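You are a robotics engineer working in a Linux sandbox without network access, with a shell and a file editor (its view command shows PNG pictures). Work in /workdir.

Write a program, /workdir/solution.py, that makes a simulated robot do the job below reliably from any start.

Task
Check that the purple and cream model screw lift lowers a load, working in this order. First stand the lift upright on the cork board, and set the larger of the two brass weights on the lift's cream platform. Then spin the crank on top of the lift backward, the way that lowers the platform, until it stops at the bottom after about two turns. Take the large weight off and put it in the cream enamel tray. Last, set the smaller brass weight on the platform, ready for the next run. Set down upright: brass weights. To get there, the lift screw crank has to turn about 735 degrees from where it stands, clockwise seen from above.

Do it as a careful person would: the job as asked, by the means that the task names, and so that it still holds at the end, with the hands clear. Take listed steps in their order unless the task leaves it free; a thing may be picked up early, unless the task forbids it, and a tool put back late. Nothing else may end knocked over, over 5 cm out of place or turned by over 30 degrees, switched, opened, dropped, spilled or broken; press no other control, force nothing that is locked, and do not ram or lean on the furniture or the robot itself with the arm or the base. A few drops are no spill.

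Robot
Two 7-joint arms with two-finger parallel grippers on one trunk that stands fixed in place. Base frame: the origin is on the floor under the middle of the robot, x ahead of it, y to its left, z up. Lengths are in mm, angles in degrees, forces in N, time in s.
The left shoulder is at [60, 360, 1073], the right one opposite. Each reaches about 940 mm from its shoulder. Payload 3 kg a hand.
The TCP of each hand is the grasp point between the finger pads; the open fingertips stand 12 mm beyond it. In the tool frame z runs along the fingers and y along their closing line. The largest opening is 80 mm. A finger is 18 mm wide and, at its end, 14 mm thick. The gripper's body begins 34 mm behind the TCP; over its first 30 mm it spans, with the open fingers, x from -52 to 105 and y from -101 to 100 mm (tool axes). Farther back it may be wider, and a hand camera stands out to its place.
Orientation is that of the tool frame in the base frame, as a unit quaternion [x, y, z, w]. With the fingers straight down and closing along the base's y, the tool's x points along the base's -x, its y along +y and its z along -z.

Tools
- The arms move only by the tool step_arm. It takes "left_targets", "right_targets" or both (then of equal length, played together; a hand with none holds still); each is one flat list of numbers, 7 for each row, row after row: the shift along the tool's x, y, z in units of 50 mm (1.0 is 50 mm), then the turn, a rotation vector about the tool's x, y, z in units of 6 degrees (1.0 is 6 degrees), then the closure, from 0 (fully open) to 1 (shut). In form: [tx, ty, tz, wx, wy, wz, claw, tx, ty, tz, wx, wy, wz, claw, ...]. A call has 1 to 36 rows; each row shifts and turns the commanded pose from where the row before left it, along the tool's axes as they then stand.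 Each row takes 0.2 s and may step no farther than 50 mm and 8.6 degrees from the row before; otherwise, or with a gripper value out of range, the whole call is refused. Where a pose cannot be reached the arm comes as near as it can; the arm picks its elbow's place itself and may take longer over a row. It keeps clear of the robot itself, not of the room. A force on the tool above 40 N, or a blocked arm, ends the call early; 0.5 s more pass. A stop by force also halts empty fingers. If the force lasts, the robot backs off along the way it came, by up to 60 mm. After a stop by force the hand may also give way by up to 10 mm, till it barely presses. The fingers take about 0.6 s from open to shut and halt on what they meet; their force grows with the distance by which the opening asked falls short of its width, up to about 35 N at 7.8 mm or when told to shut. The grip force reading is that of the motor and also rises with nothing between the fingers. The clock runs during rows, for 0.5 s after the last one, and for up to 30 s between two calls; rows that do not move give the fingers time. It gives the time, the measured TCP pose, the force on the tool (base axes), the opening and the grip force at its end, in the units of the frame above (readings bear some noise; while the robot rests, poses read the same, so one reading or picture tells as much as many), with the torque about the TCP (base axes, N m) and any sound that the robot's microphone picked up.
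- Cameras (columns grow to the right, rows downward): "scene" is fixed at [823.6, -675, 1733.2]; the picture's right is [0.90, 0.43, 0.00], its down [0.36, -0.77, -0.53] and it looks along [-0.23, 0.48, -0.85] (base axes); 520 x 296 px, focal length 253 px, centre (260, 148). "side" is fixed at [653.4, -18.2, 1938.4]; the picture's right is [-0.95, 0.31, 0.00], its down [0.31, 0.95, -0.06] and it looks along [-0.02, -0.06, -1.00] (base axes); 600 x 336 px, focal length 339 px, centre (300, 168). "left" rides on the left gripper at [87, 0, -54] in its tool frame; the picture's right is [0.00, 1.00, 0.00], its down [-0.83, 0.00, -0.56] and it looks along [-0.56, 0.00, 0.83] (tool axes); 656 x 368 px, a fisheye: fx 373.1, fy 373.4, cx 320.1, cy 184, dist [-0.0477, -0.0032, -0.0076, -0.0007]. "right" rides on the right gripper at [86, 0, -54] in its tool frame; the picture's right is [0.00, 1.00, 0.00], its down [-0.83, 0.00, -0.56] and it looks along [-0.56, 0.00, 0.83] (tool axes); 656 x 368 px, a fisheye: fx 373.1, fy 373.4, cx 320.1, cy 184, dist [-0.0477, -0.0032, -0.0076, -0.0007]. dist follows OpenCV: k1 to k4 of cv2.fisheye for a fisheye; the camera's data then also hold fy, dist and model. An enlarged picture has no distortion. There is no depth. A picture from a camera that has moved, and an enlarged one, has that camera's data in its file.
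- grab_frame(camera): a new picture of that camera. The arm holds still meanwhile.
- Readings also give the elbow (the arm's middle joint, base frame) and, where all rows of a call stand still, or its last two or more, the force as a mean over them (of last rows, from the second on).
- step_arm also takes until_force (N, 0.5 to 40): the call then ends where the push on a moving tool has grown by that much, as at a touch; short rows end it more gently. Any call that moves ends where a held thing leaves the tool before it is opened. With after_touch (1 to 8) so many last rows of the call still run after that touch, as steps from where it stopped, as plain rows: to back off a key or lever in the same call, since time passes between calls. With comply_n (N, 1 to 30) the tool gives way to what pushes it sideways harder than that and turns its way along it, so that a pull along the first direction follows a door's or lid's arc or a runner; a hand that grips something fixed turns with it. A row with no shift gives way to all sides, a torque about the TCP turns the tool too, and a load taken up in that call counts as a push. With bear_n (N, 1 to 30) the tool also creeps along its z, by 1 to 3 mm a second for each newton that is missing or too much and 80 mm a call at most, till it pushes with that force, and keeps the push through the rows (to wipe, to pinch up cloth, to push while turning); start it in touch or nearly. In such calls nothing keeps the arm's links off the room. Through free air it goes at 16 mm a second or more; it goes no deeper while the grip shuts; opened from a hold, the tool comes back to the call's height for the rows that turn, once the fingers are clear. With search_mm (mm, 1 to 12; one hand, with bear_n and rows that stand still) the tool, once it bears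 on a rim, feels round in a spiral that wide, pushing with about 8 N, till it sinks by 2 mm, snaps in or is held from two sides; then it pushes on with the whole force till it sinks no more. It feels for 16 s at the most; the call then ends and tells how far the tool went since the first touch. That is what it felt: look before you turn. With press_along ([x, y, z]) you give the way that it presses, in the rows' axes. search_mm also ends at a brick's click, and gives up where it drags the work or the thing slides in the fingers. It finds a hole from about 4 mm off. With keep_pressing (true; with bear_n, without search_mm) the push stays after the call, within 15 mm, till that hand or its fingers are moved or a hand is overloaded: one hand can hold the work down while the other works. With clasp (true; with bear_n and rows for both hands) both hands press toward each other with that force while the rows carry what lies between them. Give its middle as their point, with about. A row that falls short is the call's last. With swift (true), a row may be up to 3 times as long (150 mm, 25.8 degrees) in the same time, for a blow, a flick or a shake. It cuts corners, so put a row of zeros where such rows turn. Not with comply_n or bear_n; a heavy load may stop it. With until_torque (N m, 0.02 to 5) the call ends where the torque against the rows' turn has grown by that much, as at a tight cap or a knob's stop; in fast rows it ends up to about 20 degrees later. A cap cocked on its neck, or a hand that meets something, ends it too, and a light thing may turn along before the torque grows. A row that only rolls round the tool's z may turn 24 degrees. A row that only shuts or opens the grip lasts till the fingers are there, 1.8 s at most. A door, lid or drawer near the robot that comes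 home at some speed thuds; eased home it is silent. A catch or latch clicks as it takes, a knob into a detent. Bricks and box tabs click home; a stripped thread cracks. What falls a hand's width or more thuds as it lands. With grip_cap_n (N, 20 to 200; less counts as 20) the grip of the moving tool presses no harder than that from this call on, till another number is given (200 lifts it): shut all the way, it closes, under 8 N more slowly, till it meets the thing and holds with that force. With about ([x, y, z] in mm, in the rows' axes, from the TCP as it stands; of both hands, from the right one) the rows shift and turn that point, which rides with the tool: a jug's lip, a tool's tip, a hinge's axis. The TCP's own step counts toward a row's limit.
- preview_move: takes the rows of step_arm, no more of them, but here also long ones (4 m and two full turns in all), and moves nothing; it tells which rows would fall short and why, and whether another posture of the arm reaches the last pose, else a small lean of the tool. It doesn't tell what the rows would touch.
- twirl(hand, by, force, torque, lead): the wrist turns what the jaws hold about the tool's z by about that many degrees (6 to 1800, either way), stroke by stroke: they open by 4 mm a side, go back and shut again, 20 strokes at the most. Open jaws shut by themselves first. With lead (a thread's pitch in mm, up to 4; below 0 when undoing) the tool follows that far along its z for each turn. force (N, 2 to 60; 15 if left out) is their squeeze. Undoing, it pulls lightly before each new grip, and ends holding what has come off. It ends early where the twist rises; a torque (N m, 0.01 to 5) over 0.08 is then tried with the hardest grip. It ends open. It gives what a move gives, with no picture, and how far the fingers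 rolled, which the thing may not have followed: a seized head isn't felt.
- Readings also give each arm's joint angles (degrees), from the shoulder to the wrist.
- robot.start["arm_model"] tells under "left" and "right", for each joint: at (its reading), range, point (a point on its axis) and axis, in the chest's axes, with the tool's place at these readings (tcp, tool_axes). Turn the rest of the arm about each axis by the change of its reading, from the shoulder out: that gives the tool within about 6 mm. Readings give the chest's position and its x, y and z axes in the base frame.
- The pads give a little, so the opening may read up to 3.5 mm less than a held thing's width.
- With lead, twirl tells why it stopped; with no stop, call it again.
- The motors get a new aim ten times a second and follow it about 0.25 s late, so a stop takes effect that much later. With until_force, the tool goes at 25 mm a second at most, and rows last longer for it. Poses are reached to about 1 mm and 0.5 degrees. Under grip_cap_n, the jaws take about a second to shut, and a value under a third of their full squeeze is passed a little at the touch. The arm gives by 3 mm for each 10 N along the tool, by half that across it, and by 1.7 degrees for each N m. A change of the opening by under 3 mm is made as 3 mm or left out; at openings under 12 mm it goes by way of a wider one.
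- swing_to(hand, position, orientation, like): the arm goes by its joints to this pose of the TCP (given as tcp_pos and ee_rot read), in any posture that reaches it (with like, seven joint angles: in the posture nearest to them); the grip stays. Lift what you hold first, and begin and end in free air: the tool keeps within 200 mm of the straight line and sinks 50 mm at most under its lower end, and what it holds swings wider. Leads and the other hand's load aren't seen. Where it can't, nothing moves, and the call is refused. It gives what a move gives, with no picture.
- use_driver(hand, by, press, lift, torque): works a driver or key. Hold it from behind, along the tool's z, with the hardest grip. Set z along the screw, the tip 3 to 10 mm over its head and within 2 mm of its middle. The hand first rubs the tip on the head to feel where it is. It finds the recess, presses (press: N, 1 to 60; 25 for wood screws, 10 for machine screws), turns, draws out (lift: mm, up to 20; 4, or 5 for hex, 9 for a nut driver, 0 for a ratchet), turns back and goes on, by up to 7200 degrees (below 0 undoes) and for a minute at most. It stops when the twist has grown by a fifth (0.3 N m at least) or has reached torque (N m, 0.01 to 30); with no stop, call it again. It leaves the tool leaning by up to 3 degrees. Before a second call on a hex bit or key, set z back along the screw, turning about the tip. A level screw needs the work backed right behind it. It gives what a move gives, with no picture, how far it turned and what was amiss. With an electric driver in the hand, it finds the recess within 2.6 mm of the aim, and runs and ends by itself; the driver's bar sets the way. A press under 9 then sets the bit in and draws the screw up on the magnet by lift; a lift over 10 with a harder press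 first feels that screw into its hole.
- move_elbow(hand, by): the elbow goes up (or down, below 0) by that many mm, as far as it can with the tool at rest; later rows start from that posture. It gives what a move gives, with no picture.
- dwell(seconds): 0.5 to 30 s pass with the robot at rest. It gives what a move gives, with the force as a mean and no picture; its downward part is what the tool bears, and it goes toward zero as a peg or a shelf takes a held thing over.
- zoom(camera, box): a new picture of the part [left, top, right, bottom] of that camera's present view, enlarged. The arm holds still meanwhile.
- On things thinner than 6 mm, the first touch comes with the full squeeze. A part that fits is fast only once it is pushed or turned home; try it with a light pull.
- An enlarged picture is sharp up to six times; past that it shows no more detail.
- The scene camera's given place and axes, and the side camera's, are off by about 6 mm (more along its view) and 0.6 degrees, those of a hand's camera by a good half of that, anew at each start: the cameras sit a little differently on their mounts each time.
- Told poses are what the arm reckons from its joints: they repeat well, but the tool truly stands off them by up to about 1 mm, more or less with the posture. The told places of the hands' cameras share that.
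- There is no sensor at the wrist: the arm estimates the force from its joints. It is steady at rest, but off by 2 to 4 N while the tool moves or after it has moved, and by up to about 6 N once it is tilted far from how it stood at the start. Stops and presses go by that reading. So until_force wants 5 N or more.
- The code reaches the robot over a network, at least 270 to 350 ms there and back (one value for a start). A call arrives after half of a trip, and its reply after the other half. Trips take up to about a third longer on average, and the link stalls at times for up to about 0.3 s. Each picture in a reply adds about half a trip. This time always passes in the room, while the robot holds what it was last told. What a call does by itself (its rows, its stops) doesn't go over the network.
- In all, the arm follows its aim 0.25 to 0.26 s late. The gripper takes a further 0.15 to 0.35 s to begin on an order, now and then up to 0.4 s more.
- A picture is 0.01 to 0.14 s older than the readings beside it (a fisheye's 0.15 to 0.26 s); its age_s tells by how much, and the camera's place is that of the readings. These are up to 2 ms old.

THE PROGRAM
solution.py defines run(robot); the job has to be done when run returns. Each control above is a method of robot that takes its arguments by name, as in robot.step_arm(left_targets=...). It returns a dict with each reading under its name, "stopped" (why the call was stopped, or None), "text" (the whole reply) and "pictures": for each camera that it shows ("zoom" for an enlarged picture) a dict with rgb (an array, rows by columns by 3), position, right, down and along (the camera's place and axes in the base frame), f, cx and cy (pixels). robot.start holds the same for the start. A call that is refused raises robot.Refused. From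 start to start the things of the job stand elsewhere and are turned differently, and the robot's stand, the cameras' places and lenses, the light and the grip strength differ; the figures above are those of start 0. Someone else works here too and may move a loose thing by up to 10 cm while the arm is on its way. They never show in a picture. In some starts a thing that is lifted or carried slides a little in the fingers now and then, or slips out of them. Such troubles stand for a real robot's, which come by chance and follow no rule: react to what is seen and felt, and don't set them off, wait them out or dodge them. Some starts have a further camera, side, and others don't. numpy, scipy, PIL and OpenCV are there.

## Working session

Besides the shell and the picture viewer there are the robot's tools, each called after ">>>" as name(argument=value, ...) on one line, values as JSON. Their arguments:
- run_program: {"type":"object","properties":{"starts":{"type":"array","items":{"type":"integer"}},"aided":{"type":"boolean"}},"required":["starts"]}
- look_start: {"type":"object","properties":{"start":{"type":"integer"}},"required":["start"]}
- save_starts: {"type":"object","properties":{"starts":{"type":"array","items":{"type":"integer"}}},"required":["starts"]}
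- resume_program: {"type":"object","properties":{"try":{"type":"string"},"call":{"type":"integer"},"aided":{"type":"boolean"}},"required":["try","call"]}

Start 0 reads:
clock: 0.0
left_tcp_pos: [564.3, 284.4, 1100.8]
left_ee_rot: [0.0, 1.0, 0.0, 0.0]
left_contact_force: [0.0, 0.0, 0.0]
left_wrist_torque: [0.0, 0.0, 0.0]
left_opening: 79.9
left_gripper_force: 0.0
left_joint angles: [5.1, -7.7, 3.2, 123.0, 0.5, 64.7, 8.1]
left_elbow: [99.0, 352.1, 1396.9]
right_tcp_pos: [543.0, -143.0, 1152.1]
right_ee_rot: [0.0, 1.0, 0.0, 0.0]
right_contact_force: [0.0, 0.0, 0.0]
right_wrist_torque: [0.0, 0.0, 0.0]
right_opening: 79.9
right_gripper_force: 0.0
right_joint angles: [18.6, -5.7, 5.4, 113.1, 0.6, 72.6, 23.8]
right_elbow: [105.0, -337.0, 1396.2]
chest position: [-0.1, -0.0, 1072.9]
chest axes: [[1.0, -0.0002, 0.0], [0.0002, 1.0, 0.0], [0.0, 0.0, 1.0]]
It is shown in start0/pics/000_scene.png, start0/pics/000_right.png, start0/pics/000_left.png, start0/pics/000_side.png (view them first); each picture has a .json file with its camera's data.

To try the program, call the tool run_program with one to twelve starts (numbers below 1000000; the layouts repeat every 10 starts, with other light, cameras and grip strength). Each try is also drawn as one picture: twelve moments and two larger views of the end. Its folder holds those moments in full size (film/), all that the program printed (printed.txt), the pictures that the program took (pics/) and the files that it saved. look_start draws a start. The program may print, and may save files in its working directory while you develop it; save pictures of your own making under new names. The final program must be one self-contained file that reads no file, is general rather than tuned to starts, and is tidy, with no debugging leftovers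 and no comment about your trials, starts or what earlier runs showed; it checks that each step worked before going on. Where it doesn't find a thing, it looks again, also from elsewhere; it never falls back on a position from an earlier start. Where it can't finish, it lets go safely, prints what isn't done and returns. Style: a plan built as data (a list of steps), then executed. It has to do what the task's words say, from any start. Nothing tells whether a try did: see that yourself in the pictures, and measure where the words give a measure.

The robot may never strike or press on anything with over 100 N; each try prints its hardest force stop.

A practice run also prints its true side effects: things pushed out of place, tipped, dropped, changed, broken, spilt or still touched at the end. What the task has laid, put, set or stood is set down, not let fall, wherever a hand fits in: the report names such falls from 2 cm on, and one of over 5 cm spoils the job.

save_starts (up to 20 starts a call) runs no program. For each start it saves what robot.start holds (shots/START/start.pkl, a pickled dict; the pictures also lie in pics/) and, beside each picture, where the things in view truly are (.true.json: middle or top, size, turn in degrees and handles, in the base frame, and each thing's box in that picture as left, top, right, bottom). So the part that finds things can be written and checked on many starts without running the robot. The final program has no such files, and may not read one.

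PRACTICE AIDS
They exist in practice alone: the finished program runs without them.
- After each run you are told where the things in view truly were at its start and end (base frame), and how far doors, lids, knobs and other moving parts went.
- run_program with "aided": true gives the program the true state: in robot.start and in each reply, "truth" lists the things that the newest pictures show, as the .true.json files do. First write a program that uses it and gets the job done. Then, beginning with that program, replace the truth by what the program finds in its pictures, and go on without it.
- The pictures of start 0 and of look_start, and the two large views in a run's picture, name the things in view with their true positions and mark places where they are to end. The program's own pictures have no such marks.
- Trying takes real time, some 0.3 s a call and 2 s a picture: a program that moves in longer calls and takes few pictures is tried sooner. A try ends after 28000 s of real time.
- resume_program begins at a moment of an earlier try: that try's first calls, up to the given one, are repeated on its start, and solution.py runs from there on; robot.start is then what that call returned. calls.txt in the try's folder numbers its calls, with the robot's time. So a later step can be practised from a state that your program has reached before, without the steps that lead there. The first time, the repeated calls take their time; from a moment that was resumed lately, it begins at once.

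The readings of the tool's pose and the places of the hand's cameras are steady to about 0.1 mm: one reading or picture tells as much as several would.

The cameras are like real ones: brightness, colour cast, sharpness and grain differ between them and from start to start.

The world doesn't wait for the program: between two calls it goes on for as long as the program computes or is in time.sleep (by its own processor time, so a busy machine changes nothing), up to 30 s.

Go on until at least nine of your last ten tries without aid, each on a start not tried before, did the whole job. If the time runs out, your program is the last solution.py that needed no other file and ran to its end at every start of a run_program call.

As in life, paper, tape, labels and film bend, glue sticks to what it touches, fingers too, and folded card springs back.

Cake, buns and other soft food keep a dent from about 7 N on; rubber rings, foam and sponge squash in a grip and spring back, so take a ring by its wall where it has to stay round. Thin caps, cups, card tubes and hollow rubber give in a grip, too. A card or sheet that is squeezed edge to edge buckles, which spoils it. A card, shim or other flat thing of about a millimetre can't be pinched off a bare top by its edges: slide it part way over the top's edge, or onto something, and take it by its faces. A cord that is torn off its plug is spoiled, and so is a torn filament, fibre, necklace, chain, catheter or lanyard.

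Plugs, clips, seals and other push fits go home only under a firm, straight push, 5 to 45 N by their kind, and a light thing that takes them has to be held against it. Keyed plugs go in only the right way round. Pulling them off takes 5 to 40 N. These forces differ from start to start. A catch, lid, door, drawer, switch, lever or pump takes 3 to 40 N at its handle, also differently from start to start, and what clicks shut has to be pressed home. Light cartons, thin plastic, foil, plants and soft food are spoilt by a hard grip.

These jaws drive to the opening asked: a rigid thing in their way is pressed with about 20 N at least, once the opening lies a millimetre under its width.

```bash
cd /workdir; ls -laR . | head -50; cat start0/pics/*.json; nproc; free -g; python3 -c "import cv2, scipy, numpy; print(cv2.__version__, scipy.__version__, numpy.__version__)"
```

```text
.:
total 16
drwxr-xr-x  4 agent agent 4096 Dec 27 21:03 .
drwxr-xr-x 22 root  root  4096 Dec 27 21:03 ..
drwxr-xr-x  2 agent agent 4096 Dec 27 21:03 pics
drwxr-xr-x  3 agent agent 4096 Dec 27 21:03 start0

./pics:
total 8
drwxr-xr-x 2 agent agent 4096 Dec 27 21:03 .
drwxr-xr-x 4 agent agent 4096 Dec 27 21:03 ..

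./start0:
total 12
drwxr-xr-x 3 agent agent 4096 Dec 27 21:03 .
drwxr-xr-x 4 agent agent 4096 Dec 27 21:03 ..
drwxr-xr-x 2 agent agent 4096 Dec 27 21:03 pics

./start0/pics:
total 1344
drwxr-xr-x 2 agent agent   4096 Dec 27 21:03 .
drwxr-xr-x 3 agent agent   4096 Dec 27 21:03 ..
-rw-r--r-- 1 agent agent    273 Jan  1  1970 000_left.json
-rw-r--r-- 1 agent agent 386927 Jan  1  1970 000_left.png
-rw-r--r-- 1 agent agent    270 Jan  1  1970 000_right.json
-rw-r--r-- 1 agent agent 352925 Jan  1  1970 000_right.png
-rw-r--r-- 1 agent agent    195 Jan  1  1970 000_scene.json
-rw-r--r-- 1 agent agent 244552 Jan  1  1970 000_scene.png
-rw-r--r-- 1 agent agent    196 Jan  1  1970 000_side.json
-rw-r--r-- 1 agent agent 359700 Jan  1  1970 000_side.png
{"position": [477.9, 283.7, 1154.6], "right": [0.0018, 1.0, 0.0009], "down": [0.8266, -0.0019, 0.5629], "along": [0.5629, -0.0003, -0.8266], "f": 373.1, "cx": 320.1, "cy": 184.0, "fy": 373.4, "dist": [-0.0477, -0.0032, -0.0076, -0.0007], "model": "fisheye", "age_s": 0.174}{"position": [456.7, -143.4, 1205.4], "right": [0.0021, 1.0, 0.0014], "down": [0.8269, -0.0026, 0.5623], "along": [0.5623, -0.0, -0.8269], "f": 373.1, "cx": 320.1, "cy": 184.0, "fy": 373.4, "dist": [-0.0477, -0.0032, -0.0076, -0.0007], "model": "fisheye", "age_s": 0.24}{"position": [823.6, -675.0, 1733.2], "right": [0.9032, 0.4293, 0.0], "down": [0.364, -0.7657, -0.5303], "along": [-0.2277, 0.4789, -0.8478], "f": 253.0, "cx": 260.0, "cy": 148.0, "age_s": 0.099}{"position": [653.4, -18.2, 1938.4], "right": [-0.9508, 0.3097, 0.0], "down": [0.3091, 0.9491, -0.0607], "along": [-0.0188, -0.0577, -0.9982], "f": 339.2, "cx": 300.0, "cy": 168.0, "age_s": 0.091}2
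               total        used        free      shared  buff/cache   available
Mem:               3           0           3           0           0           3
Swap:              0           0           0
4.12.0 1.16.1 2.3.5
```

View /workdir/start0/pics/000_scene.png

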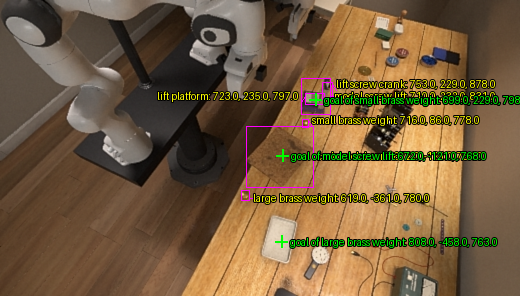

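View /workdir/start0/pics/000_right.png

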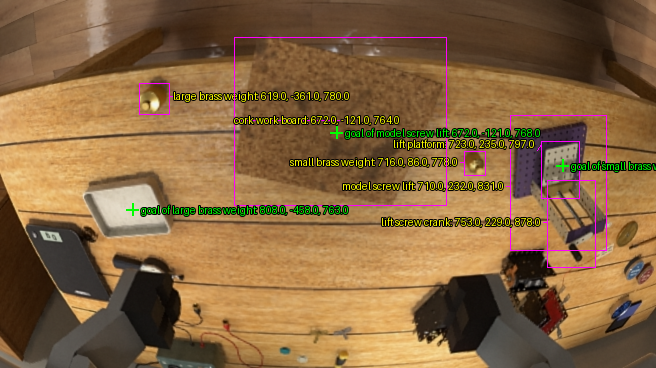

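View /workdir/start0/pics/000_left.png

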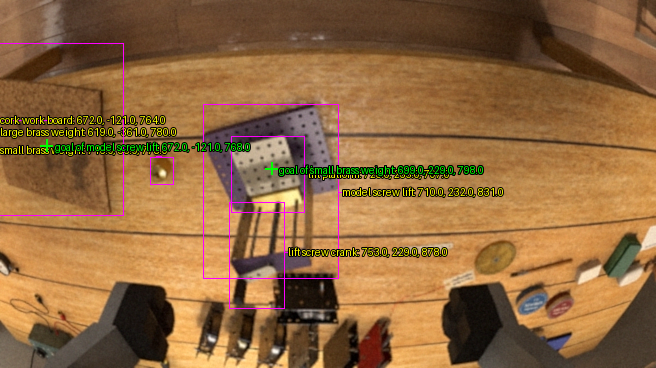

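View /workdir/start0/pics/000_side.png

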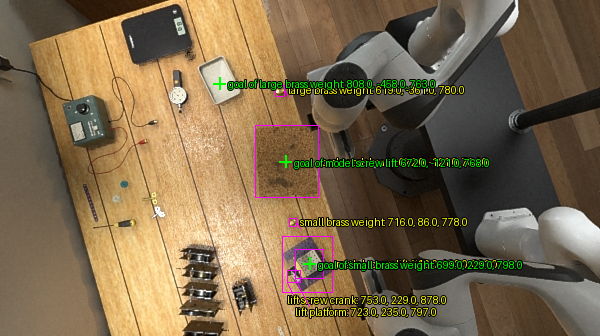

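>>> save_starts(starts=[0,1,2,3,4,5,6,7,8,9,10,11,12,13,14,15,16,17,18,19])

```text
shots/0: start.pkl, pics/000_scene.true.json, pics/000_right.true.json, pics/000_left.true.json, pics/000_side.true.json
shots/1: start.pkl, pics/000_scene.true.json, pics/000_right.true.json, pics/000_left.true.json, pics/000_side.true.json
shots/2: start.pkl, pics/000_scene.true.json, pics/000_right.true.json, pics/000_left.true.json, pics/000_side.true.json
shots/3: start.pkl, pics/000_scene.true.json, pics/000_right.true.json, pics/000_left.true.json, pics/000_side.true.json
shots/4: start.pkl, pics/000_scene.true.json, pics/000_right.true.json, pics/000_left.true.json, pics/000_side.true.json
shots/5: start.pkl, pics/000_scene.true.json, pics/000_right.true.json, pics/000_left.true.json, pics/000_side.true.json
shots/6: start.pkl, pics/000_scene.true.json, pics/000_right.true.json, pics/000_left.true.json, pics/000_side.true.json
shots/7: start.pkl, pics/000_scene.true.json, pics/000_right.true.json, pics/000_left.true.json, pics/000_side.true.json
shots/8: start.pkl, pics/000_scene.true.json, pics/000_right.true.json, pics/000_left.true.json, pics/000_side.true.json
shots/9: start.pkl, pics/000_scene.true.json, pics/000_right.true.json, pics/000_left.true.json, pics/000_side.true.json
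shots/10: start.pkl, pics/000_scene.true.json, pics/000_right.true.json, pics/000_left.true.json, pics/000_side.true.json
shots/11: start.pkl, pics/000_scene.true.json, pics/000_right.true.json, pics/000_left.true.json, pics/000_side.true.json
shots/12: start.pkl, pics/000_scene.true.json, pics/000_right.true.json, pics/000_left.true.json, pics/000_side.true.json
shots/13: start.pkl, pics/000_scene.true.json, pics/000_right.true.json, pics/000_left.true.json, pics/000_side.true.json
shots/14: start.pkl, pics/000_scene.true.json, pics/000_right.true.json, pics/000_left.true.json, pics/000_side.true.json
shots/15: start.pkl, pics/000_scene.true.json, pics/000_right.true.json, pics/000_left.true.json, pics/000_side.true.json
shots/16: start.pkl, pics/000_scene.true.json, pics/000_right.true.json, pics/000_left.true.json, pics/000_side.true.json
shots/17: start.pkl, pics/000_scene.true.json, pics/000_right.true.json, pics/000_left.true.json, pics/000_side.true.json
shots/18: start.pkl, pics/000_scene.true.json, pics/000_right.true.json, pics/000_left.true.json, pics/000_side.true.json
shots/19: start.pkl, pics/000_scene.true.json, pics/000_right.true.json, pics/000_left.true.json, pics/000_side.true.json
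```

```bash
cd /workdir; ls shots/0 shots/0/pics; cat shots/0/pics/000_scene.true.json; echo; python3 -c "
import pickle
s=pickle.load(open('shots/0/start.pkl','rb'))
for k,v in s.items():
    if k=='pictures':
        for c,p in v.items(): print(c,{a:(b if a!='rgb' else b.shape) for a,b in p.items()})
    else: print(k,repr(v))
"
```

```text
shots/0:
pics
start.pkl

shots/0/pics:
000_left.json
000_left.png
000_left.true.json
000_right.json
000_right.png
000_right.true.json
000_scene.json
000_scene.png
000_scene.true.json
000_side.json
000_side.png
000_side.true.json
{"time_s": 0.0, "things": [{"name": "model screw lift", "centre": [710.0, 232.0, 831.0], "size": [140.0, 114.0, 141.0], "yaw": -76.0, "tilt": 0, "foot_top_z": [760.0, 901.0], "box": [301, 78, 330, 114]}, {"name": "cork work board", "top": [672.0, -121.0, 768.0], "size": [220.0, 180.0], "yaw": 75.0}, {"name": "large brass weight", "centre": [619.0, -361.0, 780.0], "size": [32.0, 32.0, 41.0], "yaw": 64.0, "tilt": 0, "foot_top_z": [760.0, 801.0], "box": [241, 190, 249, 200]}, {"name": "lift deck", "top": [699.0, 229.0, 798.0], "size": [60.0, 62.0], "yaw": -76.0}, {"name": "lift screw crank", "centre": [753.0, 229.0, 878.0], "handles": [[762.0, 211.0, 925.0]], "moves": "turns", "axis": [0.0, 0.0, 1.0], "pivot": [746.0, 241.0, 909.0], "now": 734.8, "shut_open": [0.0, 2160.0], "box": [322, 82, 332, 99]}, {"name": "enamel parts tray", "top": [808.0, -458.0, 763.0], "size": [136.0, 86.0], "yaw": -84.0}, {"name": "small brass weight", "centre": [716.0, 86.0, 778.0], "size": [25.0, 25.0, 36.0], "yaw": -66.0, "tilt": 0, "foot_top_z": [760.0, 796.0], "box": [302, 119, 308, 127]}, {"name": "lift platform", "centre": [723.0, 235.0, 797.0], "moves": "slides", "axis": [0.0, 0.0, 1.0], "now": 16.3, "shut_open": [0.0, 49.0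], "box": [305, 93, 324, 104]}, {"name": "cork work board", "centre": [672.0, -121.0, 764.0], "size": [240.0, 200.0, 8.0], "yaw": 76.0, "tilt": 0, "foot_top_z": [760.0, 768.0], "box": [246, 126, 313, 187]}]}
stopped None
text 'clock: 0.0\nleft_tcp_pos: [564.3, 284.4, 1100.8]\nleft_ee_rot: [0.0, 1.0, 0.0, 0.0]\nleft_contact_force: [0.0, 0.0, 0.0]\nleft_wrist_torque: [0.0, 0.0, 0.0]\nleft_opening: 79.9\nleft_gripper_force: 0.0\nleft_joint angles: [5.1, -7.7, 3.2, 123.0, 0.5, 64.7, 8.1]\nleft_elbow: [99.0, 352.1, 1396.9]\nright_tcp_pos: [543.0, -143.0, 1152.1]\nright_ee_rot: [0.0, 1.0, 0.0, 0.0]\nright_contact_force: [0.0, 0.0, 0.0]\nright_wrist_torque: [0.0, 0.0, 0.0]\nright_opening: 79.9\nright_gripper_force: 0.0\nright_joint angles: [18.6, -5.7, 5.4, 113.1, 0.6, 72.6, 23.8]\nright_elbow: [105.0, -337.0, 1396.2]\nchest position: [-0.1, -0.0, 1072.9]\nchest axes: [[1.0, -0.0002, 0.0], [0.0002, 1.0, 0.0], [0.0, 0.0, 1.0]]'
clock 0.0
left_tcp_pos [564.3, 284.4, 1100.8]
left_ee_rot [0.0, 1.0, 0.0, 0.0]
left_contact_force [0.0, 0.0, 0.0]
left_wrist_torque [0.0, 0.0, 0.0]
left_opening 79.9
left_gripper_force 0.0
left_joint angles [5.1, -7.7, 3.2, 123.0, 0.5, 64.7, 8.1]
left_elbow [99.0, 352.1, 1396.9]
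right_tcp_pos [543.0, -143.0, 1152.1]
right_ee_rot [0.0, 1.0, 0.0, 0.0]
right_contact_force [0.0, 0.0, 0.0]
right_wrist_torque [0.0, 0.0, 0.0]
right_opening 79.9
right_gripper_force 0.0
right_joint angles [18.6, -5.7, 5.4, 113.1, 0.6, 72.6, 23.8]
right_elbow [105.0, -337.0, 1396.2]
chest position [-0.1, -0.0, 1072.9]
chest axes [[1.0, -0.0002, 0.0], [0.0002, 1.0, 0.0], [0.0, 0.0, 1.0]]
scene {'position': array([ 823.6, -675. , 1733.2]), 'right': array([0.9032, 0.4293, 0.    ]), 'down': array([ 0.364 , -0.7657, -0.5303]), 'along': array([-0.2277,  0.4789, -0.8478]), 'f': 253.0, 'cx': 260.0, 'cy': 148.0, 'age_s': 0.099, 'rgb': (296, 520, 3)}
right {'position': array([ 456.7, -143.4, 1205.4]), 'right': array([0.0021, 1.    , 0.0014]), 'down': array([ 0.8269, -0.0026,  0.5623]), 'along': array([ 0.5623, -0.    , -0.8269]), 'f': 373.1, 'cx': 320.1, 'cy': 184.0, 'fy': 373.4, 'dist': array([-0.0477, -0.0032, -0.0076, -0.0007]), 'model': 'fisheye', 'age_s': 0.24, 'rgb': (368, 656, 3)}
left {'position': array([ 477.9,  283.7, 1154.6]), 'right': array([1.8e-03, 1.0e+00, 9.0e-04]), 'down': array([ 0.8266, -0.0019,  0.5629]), 'along': array([ 5.629e-01, -3.000e-04, -8.266e-01]), 'f': 373.1, 'cx': 320.1, 'cy': 184.0, 'fy': 373.4, 'dist': array([-0.0477, -0.0032, -0.0076, -0.0007]), 'model': 'fisheye', 'age_s': 0.174, 'rgb': (368, 656, 3)}
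side {'position': array([ 653.4,  -18.2, 1938.4]), 'right': array([-0.9508,  0.3097,  0.    ]), 'down': array([ 0.3091,  0.9491, -0.0607]), 'along': array([-0.0188, -0.0577, -0.9982]), 'f': 339.2, 'cx': 300.0, 'cy': 168.0, 'age_s': 0.091, 'rgb': (336, 600, 3)}
arm_model {'left': {'at': [5.13, -7.7, 3.25, 122.98, 0.48, 64.71, 8.14], 'range': [[-164.0, 164.0], [-99.0, 99.0], [-164.0, 164.0], [6.0, 174.0], [-164.0, 164.0], [-33.0, 179.0], [-209.0, 119.0]], 'point': [[60.0, 360.0, 0.0], [60.0, 360.0, 0.0], [17.8, 363.8, 313.2], [98.7, 351.8, 324.2], [477.2, 297.0, 234.7], [477.2, 297.0, 234.7], [564.3, 284.5, 127.7]], 'axis': [[0.0, 0.0, -1.0], [0.0894, 0.996, 0.0], [0.1334, -0.012, -0.991], [0.1452, 0.9894, 0.0076], [-0.895, 0.128, 0.4272], [0.1416, 0.9899, -0.0001], [0.0001, 0.0, 1.0]], 'slides': [False, False, False, False, False, False, False], 'tcp': [564.3, 284.5, 27.7], 'tool_axes': [[-1.0, -0.0001, 0.0001], [-0.0001, 1.0, 0.0], [-0.0001, 0.0, -1.0]]}, 'right': {'at': [18.56, -5.73, 5.39, 113.14, 0.62, 72.57, 23.77], 'range': [[-164.0, 164.0], [-99.0, 99.0], [-164.0, 164.0], [6.0, 174.0], [-164.0, 164.0], [-33.0, 179.0], [-209.0, 119.0]], 'point': [[60.0, -360.0, 0.0], [60.0, -360.0, 0.0], [30.1, -370.0, 314.4], [105.1, -336.7, 322.6], [462.7, -178.4, 286.2], [462.7, -178.4, 286.2], [543.2, -142.9, 179.2]], 'axis': [[0.0, 0.0, 1.0], [-0.3183, 0.948, 0.0], [-0.0946, -0.0318, 0.995], [-0.4055, 0.914, -0.0094], [0.8732, 0.3843, -0.2997], [-0.4026, 0.9154, 0.0009], [-0.0006, 0.0007, -1.0]], 'slides': [False, False, False, False, False, False, False], 'tcp': [543.2, -142.8, 79.2], 'tool_axes': [[-1.0, 0.0005, 0.0006], [0.0005, 1.0, 0.0007], [-0.0006, 0.0007, -1.0]]}}
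```

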